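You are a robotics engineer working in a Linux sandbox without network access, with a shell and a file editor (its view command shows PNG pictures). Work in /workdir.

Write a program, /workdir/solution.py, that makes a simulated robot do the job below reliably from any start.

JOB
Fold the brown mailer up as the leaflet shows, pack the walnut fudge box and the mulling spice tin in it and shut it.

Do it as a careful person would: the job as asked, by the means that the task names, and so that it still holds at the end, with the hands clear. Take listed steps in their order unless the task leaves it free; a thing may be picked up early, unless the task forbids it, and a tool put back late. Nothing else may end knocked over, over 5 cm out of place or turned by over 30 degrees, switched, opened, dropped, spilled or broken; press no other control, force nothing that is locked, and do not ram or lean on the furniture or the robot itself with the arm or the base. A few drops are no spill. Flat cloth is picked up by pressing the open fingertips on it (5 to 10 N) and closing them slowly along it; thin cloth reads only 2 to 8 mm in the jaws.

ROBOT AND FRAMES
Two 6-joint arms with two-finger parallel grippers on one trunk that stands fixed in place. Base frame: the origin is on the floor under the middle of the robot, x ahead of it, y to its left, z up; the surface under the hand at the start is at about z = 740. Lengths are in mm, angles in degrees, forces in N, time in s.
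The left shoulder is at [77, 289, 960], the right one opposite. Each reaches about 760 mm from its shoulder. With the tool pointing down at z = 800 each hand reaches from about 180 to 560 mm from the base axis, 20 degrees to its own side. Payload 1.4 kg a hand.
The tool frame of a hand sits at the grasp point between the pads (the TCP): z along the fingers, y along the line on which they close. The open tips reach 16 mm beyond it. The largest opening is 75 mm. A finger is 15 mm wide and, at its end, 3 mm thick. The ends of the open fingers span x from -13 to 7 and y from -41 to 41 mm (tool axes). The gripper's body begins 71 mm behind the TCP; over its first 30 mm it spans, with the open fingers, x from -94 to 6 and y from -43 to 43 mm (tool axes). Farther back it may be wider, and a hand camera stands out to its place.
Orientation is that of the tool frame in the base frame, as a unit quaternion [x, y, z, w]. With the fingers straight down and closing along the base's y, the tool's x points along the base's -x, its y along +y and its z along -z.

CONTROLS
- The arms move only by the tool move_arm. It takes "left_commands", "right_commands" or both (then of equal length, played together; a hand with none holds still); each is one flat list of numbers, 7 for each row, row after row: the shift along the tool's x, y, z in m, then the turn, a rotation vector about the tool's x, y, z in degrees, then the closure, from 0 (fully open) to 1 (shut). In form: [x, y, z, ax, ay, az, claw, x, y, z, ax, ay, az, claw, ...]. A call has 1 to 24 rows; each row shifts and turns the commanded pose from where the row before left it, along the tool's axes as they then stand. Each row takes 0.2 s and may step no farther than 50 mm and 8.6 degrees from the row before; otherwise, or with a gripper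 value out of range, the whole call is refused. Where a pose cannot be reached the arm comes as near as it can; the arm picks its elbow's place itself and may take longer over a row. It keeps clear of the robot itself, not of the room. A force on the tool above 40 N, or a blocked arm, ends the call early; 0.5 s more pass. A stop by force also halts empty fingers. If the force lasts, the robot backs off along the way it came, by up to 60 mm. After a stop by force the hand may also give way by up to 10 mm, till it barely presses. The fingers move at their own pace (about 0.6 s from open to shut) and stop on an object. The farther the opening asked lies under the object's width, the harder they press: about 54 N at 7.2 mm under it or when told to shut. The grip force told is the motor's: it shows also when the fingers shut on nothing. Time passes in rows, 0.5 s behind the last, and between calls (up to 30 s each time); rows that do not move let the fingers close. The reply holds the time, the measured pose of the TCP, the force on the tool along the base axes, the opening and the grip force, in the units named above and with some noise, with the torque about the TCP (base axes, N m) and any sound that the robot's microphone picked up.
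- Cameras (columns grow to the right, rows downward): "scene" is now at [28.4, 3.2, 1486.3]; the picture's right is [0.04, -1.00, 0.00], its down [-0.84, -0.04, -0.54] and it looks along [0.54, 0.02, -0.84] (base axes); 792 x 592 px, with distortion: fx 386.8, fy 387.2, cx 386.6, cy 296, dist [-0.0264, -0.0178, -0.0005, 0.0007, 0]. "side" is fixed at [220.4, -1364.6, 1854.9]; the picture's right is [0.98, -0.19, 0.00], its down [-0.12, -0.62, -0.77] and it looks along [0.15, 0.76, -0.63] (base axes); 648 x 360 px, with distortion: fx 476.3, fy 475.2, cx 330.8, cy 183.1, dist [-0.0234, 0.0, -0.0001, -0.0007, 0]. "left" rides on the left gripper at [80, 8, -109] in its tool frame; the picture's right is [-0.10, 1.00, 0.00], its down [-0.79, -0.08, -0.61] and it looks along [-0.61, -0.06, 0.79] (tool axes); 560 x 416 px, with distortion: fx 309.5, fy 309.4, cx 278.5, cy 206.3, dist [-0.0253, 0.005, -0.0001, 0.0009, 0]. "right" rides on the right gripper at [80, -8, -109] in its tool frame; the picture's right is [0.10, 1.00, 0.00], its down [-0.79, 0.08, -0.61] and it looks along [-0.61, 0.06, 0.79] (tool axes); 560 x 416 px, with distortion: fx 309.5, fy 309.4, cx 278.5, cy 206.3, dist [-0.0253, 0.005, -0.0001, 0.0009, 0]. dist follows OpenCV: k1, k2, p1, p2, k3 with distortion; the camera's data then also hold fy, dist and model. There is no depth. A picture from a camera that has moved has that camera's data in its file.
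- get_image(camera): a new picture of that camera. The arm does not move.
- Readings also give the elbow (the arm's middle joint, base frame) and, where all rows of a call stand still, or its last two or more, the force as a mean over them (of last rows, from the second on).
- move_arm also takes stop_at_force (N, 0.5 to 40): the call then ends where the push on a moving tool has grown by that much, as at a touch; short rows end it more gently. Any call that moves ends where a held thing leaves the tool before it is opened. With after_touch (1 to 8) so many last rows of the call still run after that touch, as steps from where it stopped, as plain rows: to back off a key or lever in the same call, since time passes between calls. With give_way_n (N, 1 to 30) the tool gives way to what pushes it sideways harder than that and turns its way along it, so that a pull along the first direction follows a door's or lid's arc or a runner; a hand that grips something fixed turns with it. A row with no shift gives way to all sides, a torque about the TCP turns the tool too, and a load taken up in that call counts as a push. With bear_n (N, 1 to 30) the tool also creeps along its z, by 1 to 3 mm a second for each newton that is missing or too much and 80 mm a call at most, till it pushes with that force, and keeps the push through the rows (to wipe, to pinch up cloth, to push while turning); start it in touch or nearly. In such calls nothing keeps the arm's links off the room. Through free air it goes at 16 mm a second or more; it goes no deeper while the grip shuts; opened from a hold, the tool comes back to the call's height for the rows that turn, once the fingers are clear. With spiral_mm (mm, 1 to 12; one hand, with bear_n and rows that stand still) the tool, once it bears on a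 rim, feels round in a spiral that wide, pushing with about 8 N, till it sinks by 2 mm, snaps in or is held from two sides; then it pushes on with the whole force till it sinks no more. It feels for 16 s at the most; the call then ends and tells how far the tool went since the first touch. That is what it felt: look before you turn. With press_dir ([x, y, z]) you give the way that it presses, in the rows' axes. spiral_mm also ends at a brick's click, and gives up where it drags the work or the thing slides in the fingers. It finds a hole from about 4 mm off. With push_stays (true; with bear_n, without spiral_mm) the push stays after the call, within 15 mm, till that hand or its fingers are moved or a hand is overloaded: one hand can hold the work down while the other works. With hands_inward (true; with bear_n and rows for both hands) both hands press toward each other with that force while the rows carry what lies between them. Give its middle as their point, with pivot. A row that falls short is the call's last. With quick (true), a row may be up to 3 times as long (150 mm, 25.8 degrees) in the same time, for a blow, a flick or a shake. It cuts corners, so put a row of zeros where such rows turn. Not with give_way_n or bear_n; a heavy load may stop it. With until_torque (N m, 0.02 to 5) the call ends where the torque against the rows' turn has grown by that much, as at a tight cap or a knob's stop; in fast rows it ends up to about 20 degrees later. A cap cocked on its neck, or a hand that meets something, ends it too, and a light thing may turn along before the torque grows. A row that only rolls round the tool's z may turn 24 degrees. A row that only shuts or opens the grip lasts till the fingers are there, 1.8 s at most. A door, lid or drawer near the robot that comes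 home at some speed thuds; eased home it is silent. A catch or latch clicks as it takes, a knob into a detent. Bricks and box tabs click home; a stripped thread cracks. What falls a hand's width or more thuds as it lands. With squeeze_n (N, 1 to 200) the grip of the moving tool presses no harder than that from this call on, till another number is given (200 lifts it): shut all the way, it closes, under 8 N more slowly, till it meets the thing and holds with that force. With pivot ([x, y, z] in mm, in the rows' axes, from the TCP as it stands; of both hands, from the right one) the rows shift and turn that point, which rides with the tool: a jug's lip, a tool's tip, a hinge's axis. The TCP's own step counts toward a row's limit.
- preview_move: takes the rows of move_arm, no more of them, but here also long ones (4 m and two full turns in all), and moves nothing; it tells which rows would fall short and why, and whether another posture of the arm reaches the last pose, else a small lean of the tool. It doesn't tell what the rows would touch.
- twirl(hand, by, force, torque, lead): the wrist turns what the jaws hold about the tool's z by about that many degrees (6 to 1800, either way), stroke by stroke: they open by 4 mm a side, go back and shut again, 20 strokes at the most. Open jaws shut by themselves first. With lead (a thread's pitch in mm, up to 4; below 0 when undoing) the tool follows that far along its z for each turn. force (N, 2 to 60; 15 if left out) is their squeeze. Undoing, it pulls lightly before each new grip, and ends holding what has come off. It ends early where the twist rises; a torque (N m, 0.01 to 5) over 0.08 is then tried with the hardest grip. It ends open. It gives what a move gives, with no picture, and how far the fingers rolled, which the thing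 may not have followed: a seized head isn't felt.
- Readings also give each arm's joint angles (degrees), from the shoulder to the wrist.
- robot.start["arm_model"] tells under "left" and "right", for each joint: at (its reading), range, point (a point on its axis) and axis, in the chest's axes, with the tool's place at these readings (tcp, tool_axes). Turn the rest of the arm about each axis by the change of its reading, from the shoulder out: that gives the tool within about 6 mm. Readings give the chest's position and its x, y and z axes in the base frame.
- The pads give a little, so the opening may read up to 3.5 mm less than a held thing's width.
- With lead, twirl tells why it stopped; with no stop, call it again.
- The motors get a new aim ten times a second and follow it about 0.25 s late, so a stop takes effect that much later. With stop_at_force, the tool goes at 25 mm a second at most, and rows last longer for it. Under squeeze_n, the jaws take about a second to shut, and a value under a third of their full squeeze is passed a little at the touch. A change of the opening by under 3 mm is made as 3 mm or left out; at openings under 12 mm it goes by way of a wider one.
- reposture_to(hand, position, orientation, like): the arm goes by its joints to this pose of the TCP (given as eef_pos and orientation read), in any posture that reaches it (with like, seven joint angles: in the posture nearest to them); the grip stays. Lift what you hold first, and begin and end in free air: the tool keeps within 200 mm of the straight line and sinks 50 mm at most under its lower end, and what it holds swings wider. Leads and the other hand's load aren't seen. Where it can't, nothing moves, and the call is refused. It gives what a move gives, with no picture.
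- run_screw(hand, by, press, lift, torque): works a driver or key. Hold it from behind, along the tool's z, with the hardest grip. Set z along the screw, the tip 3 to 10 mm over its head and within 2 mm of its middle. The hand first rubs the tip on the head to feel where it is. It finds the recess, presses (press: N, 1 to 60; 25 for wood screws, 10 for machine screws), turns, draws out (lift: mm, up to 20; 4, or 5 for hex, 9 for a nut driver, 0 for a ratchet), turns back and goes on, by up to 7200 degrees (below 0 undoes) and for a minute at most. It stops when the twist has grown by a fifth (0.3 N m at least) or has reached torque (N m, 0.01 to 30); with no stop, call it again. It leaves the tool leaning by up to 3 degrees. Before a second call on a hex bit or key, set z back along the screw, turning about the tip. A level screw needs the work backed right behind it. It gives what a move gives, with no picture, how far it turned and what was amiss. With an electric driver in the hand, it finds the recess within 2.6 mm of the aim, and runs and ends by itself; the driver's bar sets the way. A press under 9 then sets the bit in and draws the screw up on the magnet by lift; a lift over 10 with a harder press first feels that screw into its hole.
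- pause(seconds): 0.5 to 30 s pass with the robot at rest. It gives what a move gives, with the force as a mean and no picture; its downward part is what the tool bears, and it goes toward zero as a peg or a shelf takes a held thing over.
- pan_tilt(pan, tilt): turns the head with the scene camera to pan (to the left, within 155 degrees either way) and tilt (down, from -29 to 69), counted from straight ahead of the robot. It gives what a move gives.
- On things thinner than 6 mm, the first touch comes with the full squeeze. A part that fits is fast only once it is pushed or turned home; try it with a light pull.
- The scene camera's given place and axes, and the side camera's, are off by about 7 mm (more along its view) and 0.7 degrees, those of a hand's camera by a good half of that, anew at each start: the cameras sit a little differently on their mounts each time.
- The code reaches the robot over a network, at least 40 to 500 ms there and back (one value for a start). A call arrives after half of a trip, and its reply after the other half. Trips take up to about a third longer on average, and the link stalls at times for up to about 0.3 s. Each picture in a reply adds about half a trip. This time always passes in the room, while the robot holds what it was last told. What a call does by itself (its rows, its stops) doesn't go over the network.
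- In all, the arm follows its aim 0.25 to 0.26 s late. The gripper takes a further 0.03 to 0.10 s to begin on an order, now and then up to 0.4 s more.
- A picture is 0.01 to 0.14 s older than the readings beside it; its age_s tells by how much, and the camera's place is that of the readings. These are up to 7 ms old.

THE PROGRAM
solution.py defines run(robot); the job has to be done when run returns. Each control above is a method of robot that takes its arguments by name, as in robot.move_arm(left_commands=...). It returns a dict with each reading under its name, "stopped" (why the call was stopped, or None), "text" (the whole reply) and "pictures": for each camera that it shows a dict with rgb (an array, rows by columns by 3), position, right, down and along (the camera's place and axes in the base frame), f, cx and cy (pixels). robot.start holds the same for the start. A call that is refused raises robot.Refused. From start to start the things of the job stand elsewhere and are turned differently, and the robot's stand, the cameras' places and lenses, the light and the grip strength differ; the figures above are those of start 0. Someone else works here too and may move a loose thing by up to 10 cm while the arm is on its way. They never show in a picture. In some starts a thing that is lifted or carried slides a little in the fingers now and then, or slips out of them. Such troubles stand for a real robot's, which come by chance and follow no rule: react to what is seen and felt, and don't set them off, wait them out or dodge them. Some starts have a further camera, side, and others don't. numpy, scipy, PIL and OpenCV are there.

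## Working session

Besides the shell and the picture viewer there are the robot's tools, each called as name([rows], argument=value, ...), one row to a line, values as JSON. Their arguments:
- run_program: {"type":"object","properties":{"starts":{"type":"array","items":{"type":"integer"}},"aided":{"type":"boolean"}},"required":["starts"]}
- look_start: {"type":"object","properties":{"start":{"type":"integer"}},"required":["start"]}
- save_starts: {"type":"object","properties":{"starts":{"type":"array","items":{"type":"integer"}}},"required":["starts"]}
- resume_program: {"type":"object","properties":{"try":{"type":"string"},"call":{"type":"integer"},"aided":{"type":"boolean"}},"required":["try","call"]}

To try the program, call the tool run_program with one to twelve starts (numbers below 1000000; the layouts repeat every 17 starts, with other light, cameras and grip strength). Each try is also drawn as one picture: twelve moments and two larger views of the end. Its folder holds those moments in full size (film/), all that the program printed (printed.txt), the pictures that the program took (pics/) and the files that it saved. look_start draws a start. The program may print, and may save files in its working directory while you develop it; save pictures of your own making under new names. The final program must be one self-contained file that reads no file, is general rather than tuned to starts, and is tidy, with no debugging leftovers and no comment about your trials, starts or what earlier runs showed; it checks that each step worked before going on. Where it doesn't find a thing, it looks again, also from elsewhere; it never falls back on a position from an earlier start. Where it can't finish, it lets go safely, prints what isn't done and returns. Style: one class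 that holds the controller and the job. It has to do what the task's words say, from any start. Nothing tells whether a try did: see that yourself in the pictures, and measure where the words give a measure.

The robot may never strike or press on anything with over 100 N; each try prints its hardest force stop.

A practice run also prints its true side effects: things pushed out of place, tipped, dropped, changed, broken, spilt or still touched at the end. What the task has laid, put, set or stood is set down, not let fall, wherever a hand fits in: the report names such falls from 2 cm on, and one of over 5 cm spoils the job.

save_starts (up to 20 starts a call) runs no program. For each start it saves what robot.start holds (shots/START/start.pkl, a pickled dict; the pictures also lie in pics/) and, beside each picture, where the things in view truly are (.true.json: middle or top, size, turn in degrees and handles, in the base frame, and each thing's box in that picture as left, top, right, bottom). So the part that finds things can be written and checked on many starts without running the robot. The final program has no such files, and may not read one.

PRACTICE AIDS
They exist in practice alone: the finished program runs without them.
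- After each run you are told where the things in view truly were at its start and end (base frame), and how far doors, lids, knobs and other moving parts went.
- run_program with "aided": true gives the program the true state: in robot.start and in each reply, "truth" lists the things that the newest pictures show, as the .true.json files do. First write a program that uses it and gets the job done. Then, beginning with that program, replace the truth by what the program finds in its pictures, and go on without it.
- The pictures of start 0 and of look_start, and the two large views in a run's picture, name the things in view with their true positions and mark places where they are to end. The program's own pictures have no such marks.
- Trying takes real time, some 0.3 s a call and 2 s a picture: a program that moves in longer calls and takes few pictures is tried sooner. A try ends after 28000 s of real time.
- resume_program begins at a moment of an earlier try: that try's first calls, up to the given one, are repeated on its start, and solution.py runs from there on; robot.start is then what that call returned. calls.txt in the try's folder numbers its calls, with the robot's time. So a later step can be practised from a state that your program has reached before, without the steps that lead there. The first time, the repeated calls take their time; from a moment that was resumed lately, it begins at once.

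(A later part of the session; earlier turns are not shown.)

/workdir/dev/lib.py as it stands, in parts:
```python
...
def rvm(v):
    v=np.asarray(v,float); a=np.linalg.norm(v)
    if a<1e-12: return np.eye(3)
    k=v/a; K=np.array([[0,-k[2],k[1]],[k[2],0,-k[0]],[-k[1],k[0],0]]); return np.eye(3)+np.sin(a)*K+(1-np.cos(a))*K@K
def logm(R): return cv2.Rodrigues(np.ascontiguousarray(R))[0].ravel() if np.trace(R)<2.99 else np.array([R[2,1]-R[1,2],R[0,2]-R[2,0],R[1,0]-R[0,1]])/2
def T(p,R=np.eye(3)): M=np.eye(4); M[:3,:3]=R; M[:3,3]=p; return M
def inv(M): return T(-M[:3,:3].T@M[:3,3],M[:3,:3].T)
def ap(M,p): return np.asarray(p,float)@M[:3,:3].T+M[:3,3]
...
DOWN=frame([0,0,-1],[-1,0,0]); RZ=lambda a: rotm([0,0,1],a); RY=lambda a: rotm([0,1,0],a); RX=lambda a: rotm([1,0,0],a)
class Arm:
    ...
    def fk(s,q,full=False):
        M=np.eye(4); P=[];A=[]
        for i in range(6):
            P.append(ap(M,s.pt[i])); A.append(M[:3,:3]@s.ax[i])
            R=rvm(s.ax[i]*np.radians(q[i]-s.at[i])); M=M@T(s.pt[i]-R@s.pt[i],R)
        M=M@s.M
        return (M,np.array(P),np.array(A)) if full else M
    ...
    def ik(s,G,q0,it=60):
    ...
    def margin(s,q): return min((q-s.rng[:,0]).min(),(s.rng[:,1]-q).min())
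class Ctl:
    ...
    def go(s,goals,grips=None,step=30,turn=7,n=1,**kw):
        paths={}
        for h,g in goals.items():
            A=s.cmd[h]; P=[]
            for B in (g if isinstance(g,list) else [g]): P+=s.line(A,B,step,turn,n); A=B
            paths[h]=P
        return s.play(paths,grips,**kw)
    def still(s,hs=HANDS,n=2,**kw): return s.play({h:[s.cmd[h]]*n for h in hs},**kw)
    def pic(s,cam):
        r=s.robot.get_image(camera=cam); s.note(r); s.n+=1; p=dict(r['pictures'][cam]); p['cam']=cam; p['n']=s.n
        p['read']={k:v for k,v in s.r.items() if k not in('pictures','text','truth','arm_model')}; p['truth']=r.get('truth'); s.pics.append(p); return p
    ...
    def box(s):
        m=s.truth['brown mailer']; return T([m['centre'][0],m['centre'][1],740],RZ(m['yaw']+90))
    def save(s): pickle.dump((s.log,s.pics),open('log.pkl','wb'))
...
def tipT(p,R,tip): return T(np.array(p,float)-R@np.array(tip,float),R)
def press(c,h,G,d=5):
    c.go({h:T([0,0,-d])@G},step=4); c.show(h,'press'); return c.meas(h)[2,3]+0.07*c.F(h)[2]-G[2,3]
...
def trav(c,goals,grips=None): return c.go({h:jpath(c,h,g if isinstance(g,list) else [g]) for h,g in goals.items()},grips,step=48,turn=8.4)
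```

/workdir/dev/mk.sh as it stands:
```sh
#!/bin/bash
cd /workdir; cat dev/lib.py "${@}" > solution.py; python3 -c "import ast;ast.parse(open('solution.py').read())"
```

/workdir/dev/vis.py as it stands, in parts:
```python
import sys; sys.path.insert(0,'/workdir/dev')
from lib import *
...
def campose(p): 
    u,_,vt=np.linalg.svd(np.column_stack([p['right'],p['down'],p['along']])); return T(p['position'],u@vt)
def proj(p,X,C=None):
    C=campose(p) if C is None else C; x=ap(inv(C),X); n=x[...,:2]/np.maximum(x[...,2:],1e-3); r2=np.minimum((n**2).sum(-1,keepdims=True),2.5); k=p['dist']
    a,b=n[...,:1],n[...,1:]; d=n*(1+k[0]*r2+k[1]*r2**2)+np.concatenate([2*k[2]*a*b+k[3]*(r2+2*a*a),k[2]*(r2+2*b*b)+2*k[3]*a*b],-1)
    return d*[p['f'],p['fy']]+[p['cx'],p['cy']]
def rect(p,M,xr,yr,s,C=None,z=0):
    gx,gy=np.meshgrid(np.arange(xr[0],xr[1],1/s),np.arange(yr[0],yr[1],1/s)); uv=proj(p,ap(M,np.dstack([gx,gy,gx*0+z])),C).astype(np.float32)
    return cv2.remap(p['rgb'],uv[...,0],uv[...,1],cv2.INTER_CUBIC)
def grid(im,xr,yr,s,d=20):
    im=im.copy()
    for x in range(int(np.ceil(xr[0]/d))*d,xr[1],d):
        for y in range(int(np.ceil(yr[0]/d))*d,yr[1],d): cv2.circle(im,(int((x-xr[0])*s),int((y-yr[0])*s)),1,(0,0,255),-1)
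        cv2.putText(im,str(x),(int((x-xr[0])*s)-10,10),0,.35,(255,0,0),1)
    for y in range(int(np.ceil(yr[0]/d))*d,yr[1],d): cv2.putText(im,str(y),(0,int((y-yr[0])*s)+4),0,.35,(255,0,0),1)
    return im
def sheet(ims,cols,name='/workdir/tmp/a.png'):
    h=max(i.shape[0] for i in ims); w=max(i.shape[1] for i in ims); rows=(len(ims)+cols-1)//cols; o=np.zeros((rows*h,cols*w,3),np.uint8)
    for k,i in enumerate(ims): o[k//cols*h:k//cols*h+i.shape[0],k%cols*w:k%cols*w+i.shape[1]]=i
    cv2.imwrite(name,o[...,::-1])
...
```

resume_program(try="runs/010_start9", call=21, aided=true)

```text
start 9: the program ran to its end; ended at 116 s after 33 calls; force stops 0; side effects: gift box is still touched; picture: runs/012_start9/film.png
truly, at the start (base frame, mm): brown mailer middle [405.0, -68.0, 741.0], turned -94.0 degrees; walnut fudge box middle [436.0, 265.0, 750.0], turned -119.0 degrees; brown mailer inside top [409.0, -68.0, 743.0], turned -94.0 degrees; mulling spice tin middle [462.0, -382.0, 749.0], turned -77.0 degrees; brown mailer right outer wall middle [396.0, -198.0, 741.0], turned to -0.0 degrees (shut 90.0, open 0.0); brown mailer right front ear middle [307.0, -183.0, 741.0], turned to -0.0 degrees (shut 90.0, open 0.0); brown mailer right wall top middle [393.0, -233.0, 741.0], turned to 0.0 degrees (shut 90.0, open 0.0); brown mailer right inner wall middle [391.0, -267.0, 741.0], turned to 0.0 degrees (shut 90.0, open 0.0); brown mailer front wall middle [315.0, -62.0, 741.0], turned to 0.0 degrees (shut 90.0, open 0.0); brown mailer right back ear middle [485.0, -195.0, 741.0], turned to 0.0 degrees (shut 90.0, open 0.0); brown mailer back wall middle [495.0, -74.0, 741.0], turned to -0.0 degrees (shut 90.0, open 0.0); brown mailer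 right lid wing middle [577.0, -191.0, 741.0], turned to 0.0 degrees (shut 90.0, open 0.0); brown mailer left front ear middle [324.0, 59.0, 741.0], turned to -0.0 degrees (shut 90.0, open 0.0); brown mailer left outer wall middle [414.0, 61.0, 741.0], turned to -0.0 degrees (shut 90.0, open 0.0); brown mailer lid middle [584.0, -81.0, 741.0], turned to -0.0 degrees (shut 90.0, open 0.0); brown mailer left back ear middle [502.0, 47.0, 741.0], turned to 0.0 degrees (shut 90.0, open 0.0)
truly, at the end (base frame, mm): brown mailer middle [409.0, -71.0, 741.0], turned -92.0 degrees; walnut fudge box middle [436.0, 265.0, 750.0], turned -119.0 degrees; brown mailer inside top [413.0, -71.0, 743.0], turned -92.0 degrees; mulling spice tin middle [462.0, -382.0, 749.0], turned -77.0 degrees; brown mailer left outer wall middle [412.0, 59.0, 742.0], turned to 0.1 degrees (shut 90.0, open 0.0); brown mailer left back ear middle [501.0, 48.0, 742.0], turned to 0.1 degrees (shut 90.0, open 0.0); brown mailer right front ear middle [316.0, -189.0, 744.0], turned to 0.0 degrees (shut 90.0, open 0.0); brown mailer left wall top middle [413.0, 94.0, 742.0], turned to -0.0 degrees (shut 90.0, open 0.0); brown mailer right outer wall middle [405.0, -201.0, 742.0], turned to 0.0 degrees (shut 90.0, open 0.0); brown mailer back wall middle [499.0, -73.0, 741.0], turned to 0.0 degrees (shut 90.0, open 0.0); brown mailer front wall middle [319.0, -68.0, 744.0], turned to 5.3 degrees (shut 90.0, open 0.0); brown mailer right wall top middle [404.0, -236.0, 742.0], turned to -0.0 degrees (shut 90.0, open 0.0); brown mailer left inner wall middle [414.0, 128.0, 742.0], turned to -0.0 degrees (shut 90.0, open 0.0); brown mailer left front ear middle [323.0, 53.0, 744.0], turned to -0.0 degrees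 (shut 90.0, open 0.0); brown mailer right inner wall middle [403.0, -270.0, 742.0], turned to -0.0 degrees (shut 90.0, open 0.0); brown mailer left lid wing middle [592.0, 35.0, 742.0], turned to 0.1 degrees (shut 90.0, open 0.0)
truly, parts that move: brown mailer right outer wall turns from 90 (shut) to 0 (open) degrees: -0 at the start, -0 to 0.2 on the way, 0 at the end; brown mailer right front ear turns from 90 (shut) to 0 (open) degrees: -0 at the start, -0 to -0 on the way, 0 at the end; brown mailer right wall top turns from 90 (shut) to 0 (open) degrees: 0 at the start, 0 to 0 on the way, -0 at the end; brown mailer right inner wall turns from 90 (shut) to 0 (open) degrees: 0 at the start, 0 to 0 on the way, -0 at the end; brown mailer front wall turns from 90 (shut) to 0 (open) degrees: 0 at the start, 0 to 8.4 on the way, 5.3 at the end; brown mailer right back ear turns from 90 (shut) to 0 (open) degrees: 0 at the start, 0 to 0 on the way, 0 at the end; brown mailer back wall turns from 90 (shut) to 0 (open) degrees: -0 at the start, -0 to -0 on the way, 0 at the end; brown mailer right lid wing turns from 90 (shut) to 0 (open) degrees: 0 at the start, 0 to 0 on the way, 0 at the end
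IK! left [444.8  -1.6 799. ] [38.6 83.3  9.3 87.1 90.  -5.4] 2.2939774389653262
2  left t=31.0 p [444.9  -1.  759.7] p-cmd [0.1 0.6 8.7] rot [-0.1  0.1 -0. ] F [-1.6  1.8 10.8] w 0.0
3 press right t=32.1 p [ 280.1 -139.5  765. ] p-cmd [-0.2  1.   3.1] rot [ 0.3 -0.2 -0.3] F [-4.5  1.  15.1] w 39.5
3.729926458613227
5  right t=34.7 p [ 293.6 -141.3  764.8] p-cmd [-8.6  0.7 -2. ] rot [ 0.5  2.1 -0.5] F [-6.  -0.2  6.6] w 39.9
6  box [406.0, -69.0, 741.0] -93.0 0 fw=6
8 30 right t=38.2 p [ 309.  -139.8  791.4] p-cmd [-0.9  2.7 -1.7] rot [ 0.8  0.1 -0.1] F [ 0.1  0.1 -0.9] w 39.7
8  box [409.0, -71.0, 741.0] -92.0 0 fw=8
10 5 box [409.0, -71.0, 741.0] -92.0 0 fw=4
12 60 right t=45.5 p [ 328.9 -142.2  811.5] p-cmd [0.8 1.6 0.1] rot [ 0.4 -0.5 -0.4] F [-0.3  0.1 -0.6] w 39.7
12  box [409.0, -71.0, 741.0] -92.0 0 fw=5
14 20 box [409.0, -71.0, 741.0] -92.0 0 fw=5
16 90 right t=54.0 p [ 353.3 -144.3  818.7] p-cmd [0.2 1.3 0.6] rot [ 0.5 -0.5 -0.4] F [-1.2 -0.7 -0.1] w 39.7
16  box [409.0, -71.0, 741.0] -92.0 0 fw=5
18 45 box [409.0, -71.0, 741.0] -92.0 0 fw=5
20 110 right t=62.6 p [ 369.7 -146.2  815.6] p-cmd [-0.4  0.6  0.6] rot [ 0.5 -0.4 -0.4] F [-1.5 -0.9  0.4] w 39.7
20  box [409.0, -71.0, 741.0] -92.0 0 fw=5
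22 60 box [409.0, -71.0, 741.0] -92.0 0 fw=5
24 130 right t=71.6 p [ 385.5 -146.7  806.9] p-cmd [0.4 1.1 0.5] rot [ 0.4 -0.5 -0.4] F [-1.1 -0.8  0.4] w 39.7
24  box [409.0, -71.0, 741.0] -92.0 0 fw=5
26 80 box [409.0, -71.0, 741.0] -92.0 0 fw=5
28 150 right t=80.6 p [ 396.3 -148.1  793. ] p-cmd [ 0.   0.5 -0.1] rot [ 0.4 -0.3 -0.4] F [-1.4 -0.6  0.5] w 39.7
28  box [409.0, -71.0, 741.0] -92.0 0 fw=5
30 90 box [409.0, -71.0, 741.0] -92.0 0 fw=5
32  box [409.0, -71.0, 741.0] -92.0 0 fw=5
```

```bash
cd /workdir
cat > dev/fit.py <<'EOF'
import sys; sys.path.insert(0,'/workdir/dev')
from vis import *
from scipy.ndimage import map_coordinates, gaussian_filter, gaussian_filter1d
HALF=[(-110.5,0),(-112,5),(-116,9),(-121.5,10.5),(-121.5,95),(-119.5,95),(-119,125),(-105,148),(-62,149),(-62,98),(-59,98),(-59,161),(-55,161),(-55,227),(55,227),(55,161),(59,161),(59,98),(62,98),(62,149),(105,148),(119,125),(119.5,95),(122,88),(130,105),(142,120),(157,132),(175,140),(212,140),(228,88),(236,88),(236,82),(277,82),(287,78),(292,67),(292,0)]
def outline(half=None):
    h=np.array(half or HALF,float); return np.vstack([h,(h*[1,-1])[::-1][1:-1]])
def samples(poly,d=4):
    P=[];N=[]
    for a,b in zip(poly,np.roll(poly,-1,0)):
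        L=np.linalg.norm(b-a)
        if L<9: continue
        t=(b-a)/L; n=np.array([-t[1],t[0]])
        for s in np.linspace(3,L-3,max(2,int(L/d))):
            p=a+t*s
            if 55<abs(p[0])<63 and 95<abs(p[1])<152: continue
            P.append([*p,3]); N.append([*n,0])
    return np.array(P),np.array(N)
def card(p):
    f=gaussian_filter(p['rgb'].astype(float),(.7,.7,0)); return f
def edges(p,f,C,P,N,w):
    uv=proj(p,P,C); t=np.cross(N,[0,0,1.]); tv=proj(p,P+t,C)-uv; nv=proj(p,P+N,C)-uv
    n=np.column_stack([tv[:,1],-tv[:,0]]); n/=np.linalg.norm(n,axis=1)[:,None]+1e-9; n*=np.sign((n*nv).sum(1))[:,None]
    H,W=f.shape[:2]; ok=(ap(inv(C),P)[:,2]>20)&(uv[:,0]>4)&(uv[:,0]<W-5)&(uv[:,1]>4)&(uv[:,1]<H-5)
    s=np.arange(-w-4,w+4.1,.5); X=uv[:,None]+n[:,None]*s[None,:,None]
    c=np.stack([map_coordinates(f[...,k],[X[...,1],X[...,0]],order=1,mode='nearest') for k in range(3)],-1)
    ch=c[...,0]-c[...,2]; lum=c.mean(-1)
    g=-(np.roll(ch,-2,1)-np.roll(ch,2,1))/(np.roll(lum,4,1)+25); g[:,:8]=0; g[:,-8:]=0
    k=g.argmax(1); i=np.arange(len(k)); gm,g0,gp=g[i,k-1],g[i,k],g[i,np.minimum(k+1,len(s)-1)]
    off=s[k]+.25*(gm-gp)/np.minimum(gm-2*g0+gp,-1e-6)
    out=lum[i,np.minimum(k+8,len(s)-1)]; ins=lum[i,k-6]
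    ok&=(g0>.07)&(out>.35*ins)&(ins>25)
    return uv+n*off[:,None],n,ok
def fitcam(p,C,P,N,ws=(30,20,12,6,3,3)):
    f=card(p)
    for w in ws:
        e,n,ok=edges(p,f,C,P,N,w)
        mk=lambda x: C@T(x[:3],rvm(x[3:]/200))
        r=least_squares(lambda x:np.r_[((proj(p,P[ok],mk(x))-e[ok])*n[ok]).sum(1),x*.02],np.zeros(6),loss='cauchy',f_scale=max(.5,w/6)); C=mk(r.x)
    res=r.fun[:-6]; return C,ok.sum(),np.median(np.abs(res))
if __name__=='__main__':
    log,pics=pickle.load(open('/workdir/runs/003_start9/log.pkl','rb')); B=T([405.2,-68.2,740],RZ(-4.1)); P,N=samples(outline())
    ims=[]; acc=0; wt=0
    for i,p in enumerate(pics):
        if p['cam']=='scene' and i>0: continue
        C0=inv(B)@campose(p); C,n,r=fitcam(p,C0,P,N); print(i,p['cam'],n,round(r,2),C[:3,3]-C0[:3,3],np.degrees(logm(C[:3,:3]@C0[:3,:3].T)))
        im=p['rgb'].copy()
        for X,col in((C0,(255,0,0)),(C,(0,0,255))):
            for q in proj(p,P,X):
                if abs(q).max()<2000: cv2.circle(im,(int(q[0]),int(q[1])),1,col,-1)
        if p['cam']!='scene': ims.append(im)
        p['C']=C
    sheet(ims,3); pickle.dump(pics,open('/workdir/tmp/p3.pkl','wb'))
EOF
python3 dev/fit.py
```

```text
0 scene 396 0.23 [-0.9 -4.1 -3.7] [-0.3 -0.2  0.4]
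6 left 263 0.37 [3.4 4.  3.5] [2.7 1.6 0.8]
8 left 105 0.5 [9.  1.8 3. ] [1.8 2.7 1.2]
10 left 295 0.37 [ 2.2  5.2 -5. ] [2.9 1.  0.9]
12 right 98 0.38 [ 8.  -2.1 -4.8] [ 0.4  0.8 -0.3]
14 right 250 0.29 [ 5.1  0.4 -4.9] [-0.2  1.1 -0.3]
16 right 128 0.31 [ 6.  -5.2 -6.6] [-0.5  0.5 -0.2]
18 right 144 0.47 [ 6.2  0.2 -4.8] [0.  0.7 0. ]
20 right 300 0.38 [ 7.4 -5.2 -7.6] [-1.3  0.4  0. ]
22 right 72 0.33 [ 4.6  4.7 -0.3] [-0.3 -2.3 -0.6]
```

View /workdir/tmp/a.png

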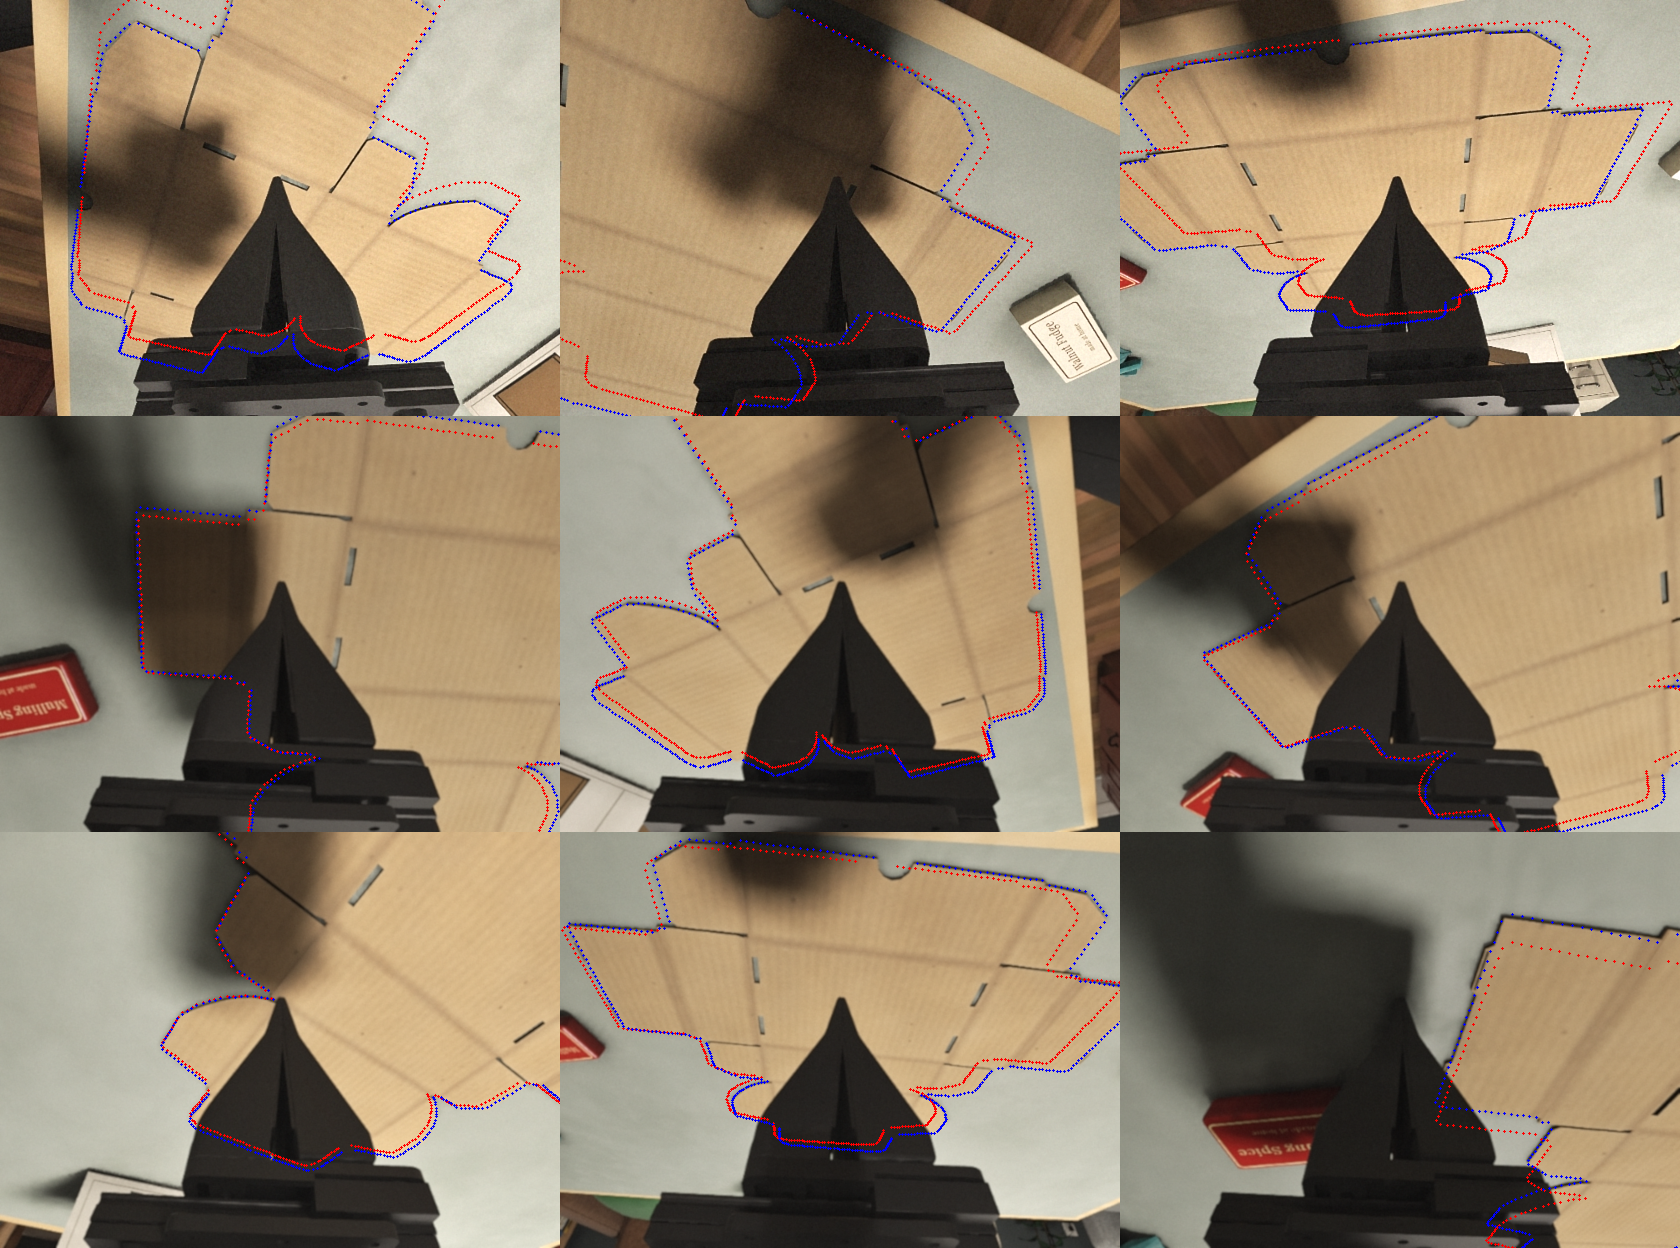

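```bash
cd /workdir; cat > dev/t2.py <<'EOF'
from fit import *
pics=pickle.load(open('/workdir/tmp/p3.pkl','rb')); acc=0;wt=0; s=4; xr=(-130,300); yr=(-5,240)
for p in pics:
    if 'C' not in p or p['cam']=='scene': continue
    for sg in (1,-1):
        M=np.diag([1,sg,1,1.]); im=rect(p,M,xr,yr,s,p['C'],3).astype(float)
        gx,gy=np.meshgrid(np.arange(*xr,1/s),np.arange(*yr,1/s)); X=np.dstack([gx,gy*sg,gx*0+3]); uv=proj(p,X,p['C']); d=X-p['C'][:3,3]; dist=np.linalg.norm(d,axis=2)
        ok=(uv[...,0]>2)&(uv[...,0]<557)&(uv[...,1]>2)&(uv[...,1]<413)&(ap(inv(p['C']),X)[...,2]>20)
        l=cv2.GaussianBlur(im.mean(2),(0,0),8); ok&=cv2.erode((l>75).astype(np.uint8),np.ones((41,41)))>0
        w=ok*(200/dist)**6*(-d[...,2]/dist)**2; acc=acc+im*w[...,None]; wt=wt+w
im=(acc/(wt[...,None]+1e-9)).clip(0,255).astype(np.uint8)
im=grid(im,xr,yr,s,10)
cv2.polylines(im,[((np.array(HALF)-[xr[0],yr[0]])*s).round().astype(np.int32)],False,(255,0,0),1)
sheet([im],1)
EOF
cd dev; python3 t2.py
```

```text
(no output)
```

View /workdir/tmp/a.png

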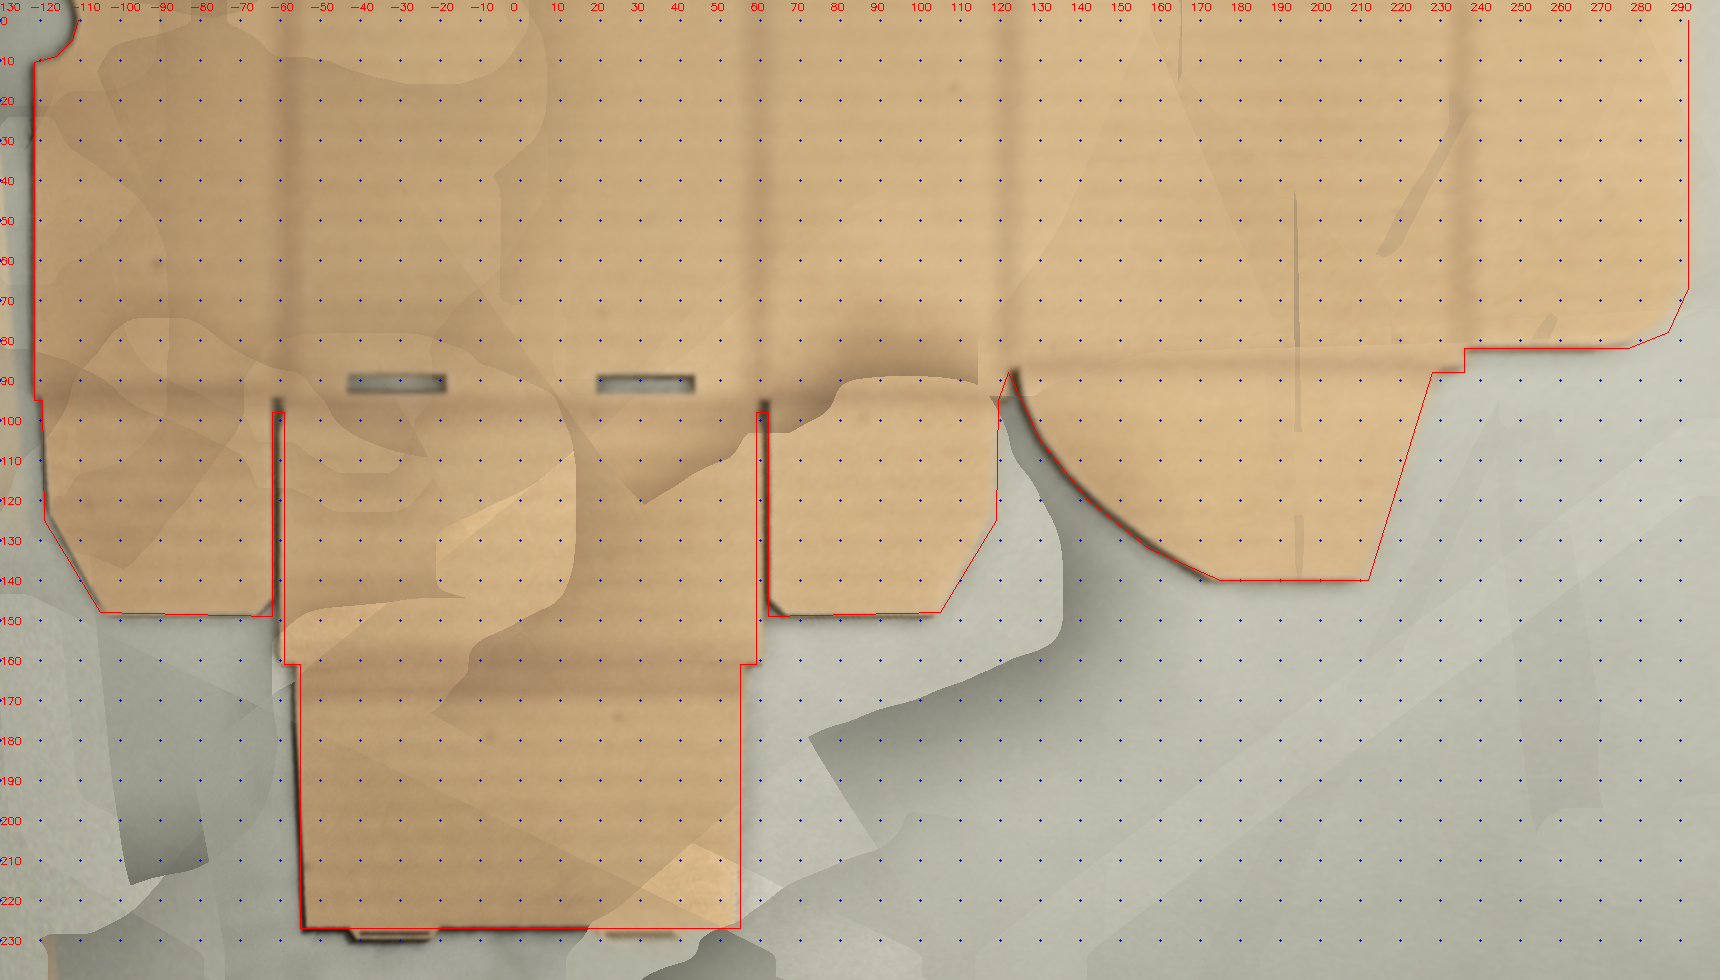

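```bash
cd /workdir; python3 - <<'EOF'
s=open('dev/fit.py').read()
a=s.index('HALF='); b=s.index('\n',a)
s=s[:a]+'HALF=[(-110.5,0),(-112,5),(-116,9),(-121.5,10.5),(-121.5,95),(-118,95),(-118,124),(-103.5,148.3),(-66,148.3),(-62,144.5),(-62,95),(-59.5,98),(-59.5,161),(-56,161),(-56,168),(-54.5,227),(54.5,227),(56,168),(56,161),(59.5,161),(59.5,98),(62,95),(62,144.5),(66,148.3),(103.5,148.3),(118,124),(118,95),(121.5,95),(124,87),(127,98),(133,108.5),(143,120),(156,131),(172,140),(212,140),(228,87),(236,87),(236,82),(277,82),(287,77),(291.5,67),(291.5,0)]'+s[b:]
open('dev/fit.py','w').write(s)
EOF
cat > dev/e8.py <<'EOF'
def run(robot):
    c=Ctl(robot); rng=np.random.default_rng(1); park=lambda sg:T([280,430*sg,980],DOWN)
    trav(c,{'left':park(1),'right':park(-1)})
    c.pic('scene'); B=c.box()
    for h,sg in(('left',1),('right',-1)):
        a=c.arm[h]; L=[]
        while len(L)<20:
            R=rvm(np.r_[rng.normal(0,.4,2),0])@RZ(rng.uniform(-150,90)*sg)@DOWN; ax=R@[-.61,0,.79]
            if ax[2]>-.65: continue
            cam=ap(B,[rng.uniform(-30,120),rng.uniform(-40,110)*sg,0])-ax*rng.uniform(190,300); G=T(cam-R@[80,0,-109],R)
            if G[2,3]<810 or G[0,3]>B[0,3]+200: continue
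            q,e=a.ik(G,[20,30,90,50,90,0]); M,P,_=a.fk(q,True)
            if e>.5 or a.margin(q)<6 or min(P[3,0],cam[0])<215: continue
            L.append((q,G))
        L.sort(key=lambda t:t[0][5])
        for k,(q,G) in enumerate(L):
            trav(c,{h:[T([0,0,0])@G]},{h:1 if k%4 else 0}); c.still([h],1); c.pic(h)
        for u,v,yaw,tx,ty in((0,60,0,0,0),(-30,0,-60,0,0),(30,80,60,0,0),(0,40,0,30,0),(0,70,-40,0,-25),(-40,70,-90,-15,10)):
            G=B@tipT([u,v*sg,3],RZ(yaw*sg)@RX(-tx*sg)@RY(ty)@DOWN,[0,0,16]); q,e=a.ik(T([0,0,35])@G,c.q(h))
            if e>.5: print('skip',h,u,v); continue
            trav(c,{h:[T([0,0,35])@G,T([0,0,12])@G]},{h:1}); c.pic(h); press(c,h,G,4); c.pic(h); c.go({h:T([0,0,35])@G})
        trav(c,{h:park(sg)})
    c.pic('scene')
    c.save()
EOF
dev/mk.sh dev/e8.py
```

```text
(no output)
```

run_program(starts=[0,8], aided=true)

```text
start 0: the program ran to its end; ended at 220 s after 186 calls; force stops 0; side effects: none; picture: runs/013_start0/film.png
truly, at the start (base frame, mm): brown mailer middle [371.0, -37.0, 741.0], turned -75.0 degrees; walnut fudge box middle [422.0, 274.0, 750.0], turned -93.0 degrees; brown mailer inside top [375.0, -36.0, 743.0], turned -75.0 degrees; mulling spice tin middle [411.0, -343.0, 749.0], turned -93.0 degrees; brown mailer left wall top middle [329.0, 123.0, 741.0], turned to 0.0 degrees (shut 90.0, open 0.0); brown mailer left inner wall middle [320.0, 156.0, 741.0], turned to 0.0 degrees (shut 90.0, open 0.0); brown mailer left outer wall middle [338.0, 89.0, 741.0], turned to -0.0 degrees (shut 90.0, open 0.0); brown mailer right front ear middle [315.0, -177.0, 741.0], turned to -0.0 degrees (shut 90.0, open 0.0); brown mailer front wall middle [284.0, -60.0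, 741.0], turned to 0.0 degrees (shut 90.0, open 0.0); brown mailer left front ear middle [254.0, 58.0, 741.0], turned to -0.0 degrees (shut 90.0, open 0.0); brown mailer right outer wall middle [404.0, -163.0, 741.0], turned to -0.0 degrees (shut 90.0, open 0.0); brown mailer left back ear middle [426.0, 103.0, 741.0], turned to 0.0 degrees (shut 90.0, open 0.0); brown mailer right wall top middle [413.0, -196.0, 741.0], turned to 0.0 degrees (shut 90.0, open 0.0); brown mailer right inner wall middle [422.0, -229.0, 741.0], turned to 0.0 degrees (shut 90.0, open 0.0); brown mailer right back ear middle [488.0, -131.0, 741.0], turned to 0.0 degrees (shut 90.0, open 0.0); brown mailer back wall middle [458.0, -14.0, 741.0], turned to -0.0 degrees (shut 90.0, open 0.0)
truly, at the end (base frame, mm): brown mailer middle [372.0, -41.0, 742.0], turned -75.0 degrees; walnut fudge box middle [422.0, 274.0, 750.0], turned -93.0 degrees; brown mailer inside top [375.0, -40.0, 743.0], turned -75.0 degrees; mulling spice tin middle [411.0, -343.0, 749.0], turned -93.0 degrees; brown mailer right inner wall middle [423.0, -234.0, 742.0], turned to -0.0 degrees (shut 90.0, open 0.0); brown mailer right front ear middle [316.0, -181.0, 742.0], turned to 0.0 degrees (shut 90.0, open 0.0); brown mailer right wall top middle [414.0, -200.0, 742.0], turned to -0.0 degrees (shut 90.0, open 0.0); brown mailer left inner wall middle [321.0, 151.0, 742.0], turned to -0.0 degrees (shut 90.0, open 0.0); brown mailer right outer wall middle [405.0, -167.0, 742.0], turned to 0.0 degrees (shut 90.0, open 0.0); brown mailer left wall top middle [329.0, 118.0, 742.0], turned to -0.0 degrees (shut 90.0, open 0.0); brown mailer left outer wall middle [338.0, 85.0, 742.0], turned to 0.0 degrees (shut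 90.0, open 0.0); brown mailer left back ear middle [427.0, 99.0, 742.0], turned to 0.0 degrees (shut 90.0, open 0.0); teal t-shirt middle [606.0, -629.0, 774.0], its own corners (two of the hem, then the upper outer ends) [[606.0, -698.0, 742.0], [607.0, -641.0, 741.0], [700.0, -601.0, 741.0], [525.0, -688.0, 745.0]], the middle of its top edge [612.0, -538.0, 741.0], 21% lying open; brown mailer right back ear middle [489.0, -135.0, 742.0], turned to 0.0 degrees (shut 90.0, open 0.0); brown mailer front wall middle [284.0, -64.0, 742.0], turned to 0.0 degrees (shut 90.0, open 0.0); brown mailer left front ear middle [254.0, 53.0, 742.0], turned to 0.0 degrees (shut 90.0, open 0.0)
truly, parts that move: brown mailer left wall top turns from 90 (shut) to 0 (open) degrees: 0 at the start, 0 to 0 on the way, -0 at the end; brown mailer left inner wall turns from 90 (shut) to 0 (open) degrees: 0 at the start, 0 to 0 on the way, -0 at the end; brown mailer left outer wall turns from 90 (shut) to 0 (open) degrees: -0 at the start, -0 to -0 on the way, 0 at the end; brown mailer right front ear turns from 90 (shut) to 0 (open) degrees: -0 at the start, -0 to -0 on the way, 0 at the end; brown mailer front wall turns from 90 (shut) to 0 (open) degrees: 0 at the start, 0 to 0 on the way, 0 at the end; brown mailer left front ear turns from 90 (shut) to 0 (open) degrees: -0 at the start, -0 to -0 on the way, 0 at the end; brown mailer right outer wall turns from 90 (shut) to 0 (open) degrees: -0 at the start, -0 to -0 on the way, 0 at the end; brown mailer left back ear turns from 90 (shut) to 0 (open) degrees: 0 at the start, 0 to 0 on the way, 0 at the end
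66 press left t=71.9 p [355.3  20.1 758.5] p-cmd [-0.2 -0.9  3.5] rot [-0.1 -0.   0.3] F [ 0.5 -0.3  5.3] w 0.0
71 press left t=77.6 p [343.2 -45.7 758.9] p-cmd [ 1.2 -0.9  3.9] rot [-0.2 -0.2  0.1] F [-1.4  1.3  3.7] w 0.0
76 press left t=85.3 p [379.4  47.6 759.9] p-cmd [ 0.1 -0.4  4.9] rot [-0.7  0.2 -0.1] F [-1.6  1.6  8.7] w 0.0
81 press left t=91.4 p [357.6   5.  761.4] p-cmd [-1.  -4.4  8.5] rot [-2.1  0.9 -0.4] F [ 0.2  5.5 15. ] w 0.0
86 press left t=97.0 p [347.   33.9 762.3] p-cmd [0.2 0.4 8.8] rot [ 0.2  0.4 -0.2] F [-6.9  5.5 30.4] w 0.0
91 press left t=102.6 p [311.6  16.5 758.5] p-cmd [ 0.6 -0.   4.3] rot [0.  0.2 0.1] F [-0.3  1.2  4.6] w 0.0
157 press right t=183.0 p [386.3 -94.  759.3] p-cmd [-0.2  1.   4.3] rot [-0.1  0.1  0.1] F [-1.4 -1.5  7.5] w 0.0
162 press right t=188.8 p [342.7 -44.2 760.3] p-cmd [0.7 0.6 5.3] rot [-0.3  0.2  0. ] F [-1.3 -0.7  9.5] w 0.0
167 press right t=196.4 p [ 421.3 -105.8  757.2] p-cmd [0.6 0.7 2.2] rot [-0.2  0.1  0.3] F [-1.6  0.3  3.4] w 0.0
172 press right t=202.6 p [384.3 -82.5 755.2] p-cmd [0.9 0.9 2.3] rot [ 0.2 -0.  -0.2] F [-1.1 -1.   2.9] w 0.0
177 press right t=208.2 p [ 385.  -109.   754.6] p-cmd [-0.2  1.2  1.1] rot [ 0.1  0.4 -0.2] F [-1.1  0.3  1.4] w 0.0
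182 press right t=213.9 p [ 347.4 -114.5  758. ] p-cmd [ 1.6 -1.2  3.8] rot [-0.7 -0.4  0.1] F [-2.2 -0.5  7.8] w 0.0

start 8: the program ran to its end; ended at 207 s after 186 calls; force stops 0; side effects: none; picture: runs/013_start8/film.png
truly, at the start (base frame, mm): brown mailer middle [320.0, 95.0, 741.0], turned -61.0 degrees; walnut fudge box middle [373.0, 409.0, 750.0], turned -83.0 degrees; brown mailer inside top [324.0, 97.0, 743.0], turned -61.0 degrees; mulling spice tin middle [393.0, -192.0, 749.0], turned -68.0 degrees; brown mailer right front ear middle [302.0, -55.0, 741.0], turned to -0.0 degrees (shut 90.0, open 0.0); brown mailer left back ear middle [339.0, 244.0, 741.0], turned to 0.0 degrees (shut 90.0, open 0.0); brown mailer left lid wing middle [424.0, 279.0, 741.0], turned to 0.0 degrees (shut 90.0, open 0.0); brown mailer front wall middle [242.0, 51.0, 741.0], turned to 0.0 degrees (shut 90.0, open 0.0); brown mailer right outer wall middle [384.0, -19.0, 741.0], turned to -0.0 degrees (shut 90.0, open 0.0); brown mailer left inner wall middle [223.0, 268.0, 741.0], turned to 0.0 degrees (shut 90.0, open 0.0); brown mailer right wall top middle [401.0, -49.0, 741.0], turned to 0.0 degrees (shut 90.0, open 0.0); brown mailer left wall top middle [240.0, 239.0, 741.0], turned to 0.0 degrees (shut 90.0, open 0.0); brown mailer left outer wall middle [257.0, 208.0, 741.0], turned to -0.0 degrees (shut 90.0, open 0.0); brown mailer right inner wall middle [418.0, -79.0, 741.0], turned to 0.0 degrees (shut 90.0, open 0.0); brown mailer back wall middle [399.0, 139.0, 741.0], turned to -0.0 degrees (shut 90.0, open 0.0); brown mailer lid middle [477.0, 182.0, 741.0], turned to -0.0 degrees (shut 90.0, open 0.0)
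truly, at the end (base frame, mm): brown mailer middle [321.0, 92.0, 742.0], turned -61.0 degrees; walnut fudge box middle [373.0, 409.0, 750.0], turned -83.0 degrees; brown mailer inside top [325.0, 94.0, 743.0], turned -61.0 degrees; mulling spice tin middle [393.0, -192.0, 749.0], turned -68.0 degrees; brown mailer left inner wall middle [224.0, 265.0, 742.0], turned to -0.0 degrees (shut 90.0, open 0.0); brown mailer left back ear middle [340.0, 241.0, 742.0], turned to 0.0 degrees (shut 90.0, open 0.0); brown mailer left wall top middle [240.0, 236.0, 742.0], turned to -0.0 degrees (shut 90.0, open 0.0); brown mailer left lid wing middle [424.0, 276.0, 742.0], turned to 0.0 degrees (shut 90.0, open 0.0); brown mailer left outer wall middle [258.0, 205.0, 742.0], turned to 0.0 degrees (shut 90.0, open 0.0); teal t-shirt middle [556.0, -479.0, 774.0], its own corners (two of the hem, then the upper outer ends) [[556.0, -548.0, 742.0], [557.0, -491.0, 741.0], [650.0, -451.0, 741.0], [475.0, -538.0, 745.0]], the middle of its top edge [562.0, -388.0, 741.0], 21% lying open; brown mailer left front ear middle [184.0, 154.0, 742.0], turned to 0.0 degrees (shut 90.0, open 0.0); brown mailer back wall middle [400.0, 136.0, 741.0], turned to -0.0 degrees (shut 90.0, open 0.0); brown mailer lid middle [478.0, 180.0, 741.0], turned to 0.0 degrees (shut 90.0, open 0.0); brown mailer tuck flap middle [552.0, 222.0, 741.0], turned to -0.0 degrees (shut 90.0, open 0.0); brown mailer right front ear middle [303.0, -58.0, 742.0], turned to 0.0 degrees (shut 90.0, open 0.0); brown mailer right inner wall middle [419.0, -82.0, 742.0], turned to -0.0 degrees (shut 90.0, open 0.0)
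truly, parts that move: brown mailer right front ear turns from 90 (shut) to 0 (open) degrees: -0 at the start, -0 to -0 on the way, 0 at the end; brown mailer left back ear turns from 90 (shut) to 0 (open) degrees: 0 at the start, 0 to 0 on the way, 0 at the end; brown mailer left lid wing turns from 90 (shut) to 0 (open) degrees: 0 at the start, 0 to 0 on the way, 0 at the end; brown mailer front wall turns from 90 (shut) to 0 (open) degrees: 0 at the start, 0 to 0 on the way, 0 at the end; brown mailer right outer wall turns from 90 (shut) to 0 (open) degrees: -0 at the start, -0 to -0 on the way, 0 at the end; brown mailer left inner wall turns from 90 (shut) to 0 (open) degrees: 0 at the start, 0 to 0 on the way, -0 at the end; brown mailer right wall top turns from 90 (shut) to 0 (open) degrees: 0 at the start, 0 to 0 on the way, -0 at the end; brown mailer left wall top turns from 90 (shut) to 0 (open) degrees: 0 at the start, 0 to 0 on the way, -0 at the end
65 press left t=67.5 p [291.  147.6 758.2] p-cmd [0.1 0.1 3.2] rot [ 0.2  0.1 -0. ] F [-0.1  0.4 10.5] w 0.0
70 press left t=72.9 p [293.3  80.3 758.8] p-cmd [-0.5 -0.2  3.8] rot [-0.1  0.1  0.1] F [-2.1  1.  10.8] w 0.0
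75 press left t=80.4 p [307.8 178.7 757.4] p-cmd [ 0.3 -0.8  2.4] rot [ 0.   0.2 -0.1] F [-1.4  0.8  9.1] w 0.0
80 press left t=86.3 p [297.  134.7 756.8] p-cmd [ 0.3 -2.3  3.9] rot [-0.9  0.1  0. ] F [-1.3  3.8  8.3] w 0.0
  [83] left hand out of reach, approached as far as the arm can: row 6 (row 6: the arm would meet the robot's body; short by 3.0 mm and 6.0 degrees)
  [85] left hand out of reach, approached as far as the arm can: row 1 (row 1: the arm would meet the robot's body; short by 4.0 mm and 3.0 degrees)
85 press left t=90.2 p [284.5 145.3 784.8] p-cmd [0. 0. 0.] rot [0. 0. 0.] F [ 0.4 -0.9 -0.8] w 0.0
  [87] left hand out of reach, approached as far as the arm can: row 1 (row 1: the arm would meet the robot's body; short by 5.0 mm and 6.0 degrees)
  [88] left hand out of reach, approached as far as the arm can: row 1 (row 1: the arm would meet the robot's body; short by 6.0 mm and 6.0 degrees)
90 press left t=95.4 p [254.7 134.8 758. ] p-cmd [5.8 2.4 3.8] rot [ 1.2 -1.9 -0.9] F [ 1.   0.4 10.6] w 0.0
157 press right t=171.3 p [348.4  43.3 760.6] p-cmd [-0.7  0.8  5.6] rot [-0.1 -0.   0.1] F [0.3 0.5 9. ] w 0.0
162 press right t=176.8 p [294.2  78.2 761.8] p-cmd [ 0.4 -2.3  6.8] rot [-0.4  0.1  0.1] F [-1.2 -1.4  9.8] w 0.0
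167 press right t=184.2 p [384.   39.7 760.3] p-cmd [-1.   0.1  5.3] rot [-0.1 -0.1  0.4] F [-1.7 -2.5  5.7] w 0.0
172 press right t=190.1 p [339.7  53.2 759.3] p-cmd [-3.6  0.2  6.4] rot [ 0.2  0.8 -0.1] F [-1.8 -4.8  9. ] w 0.0
177 press right t=195.3 p [350.   25.6 760.8] p-cmd [-1.5 -1.9  7.3] rot [-0.2  0.2 -0.2] F [-2.  -5.2 20.1] w 0.0
182 press right t=200.7 p [315.4  13.6 761.8] p-cmd [ 1.4 -1.2  7.6] rot [-1.1 -1.1 -0. ] F [-6.2 -1.4 13.2] w 0.0
```

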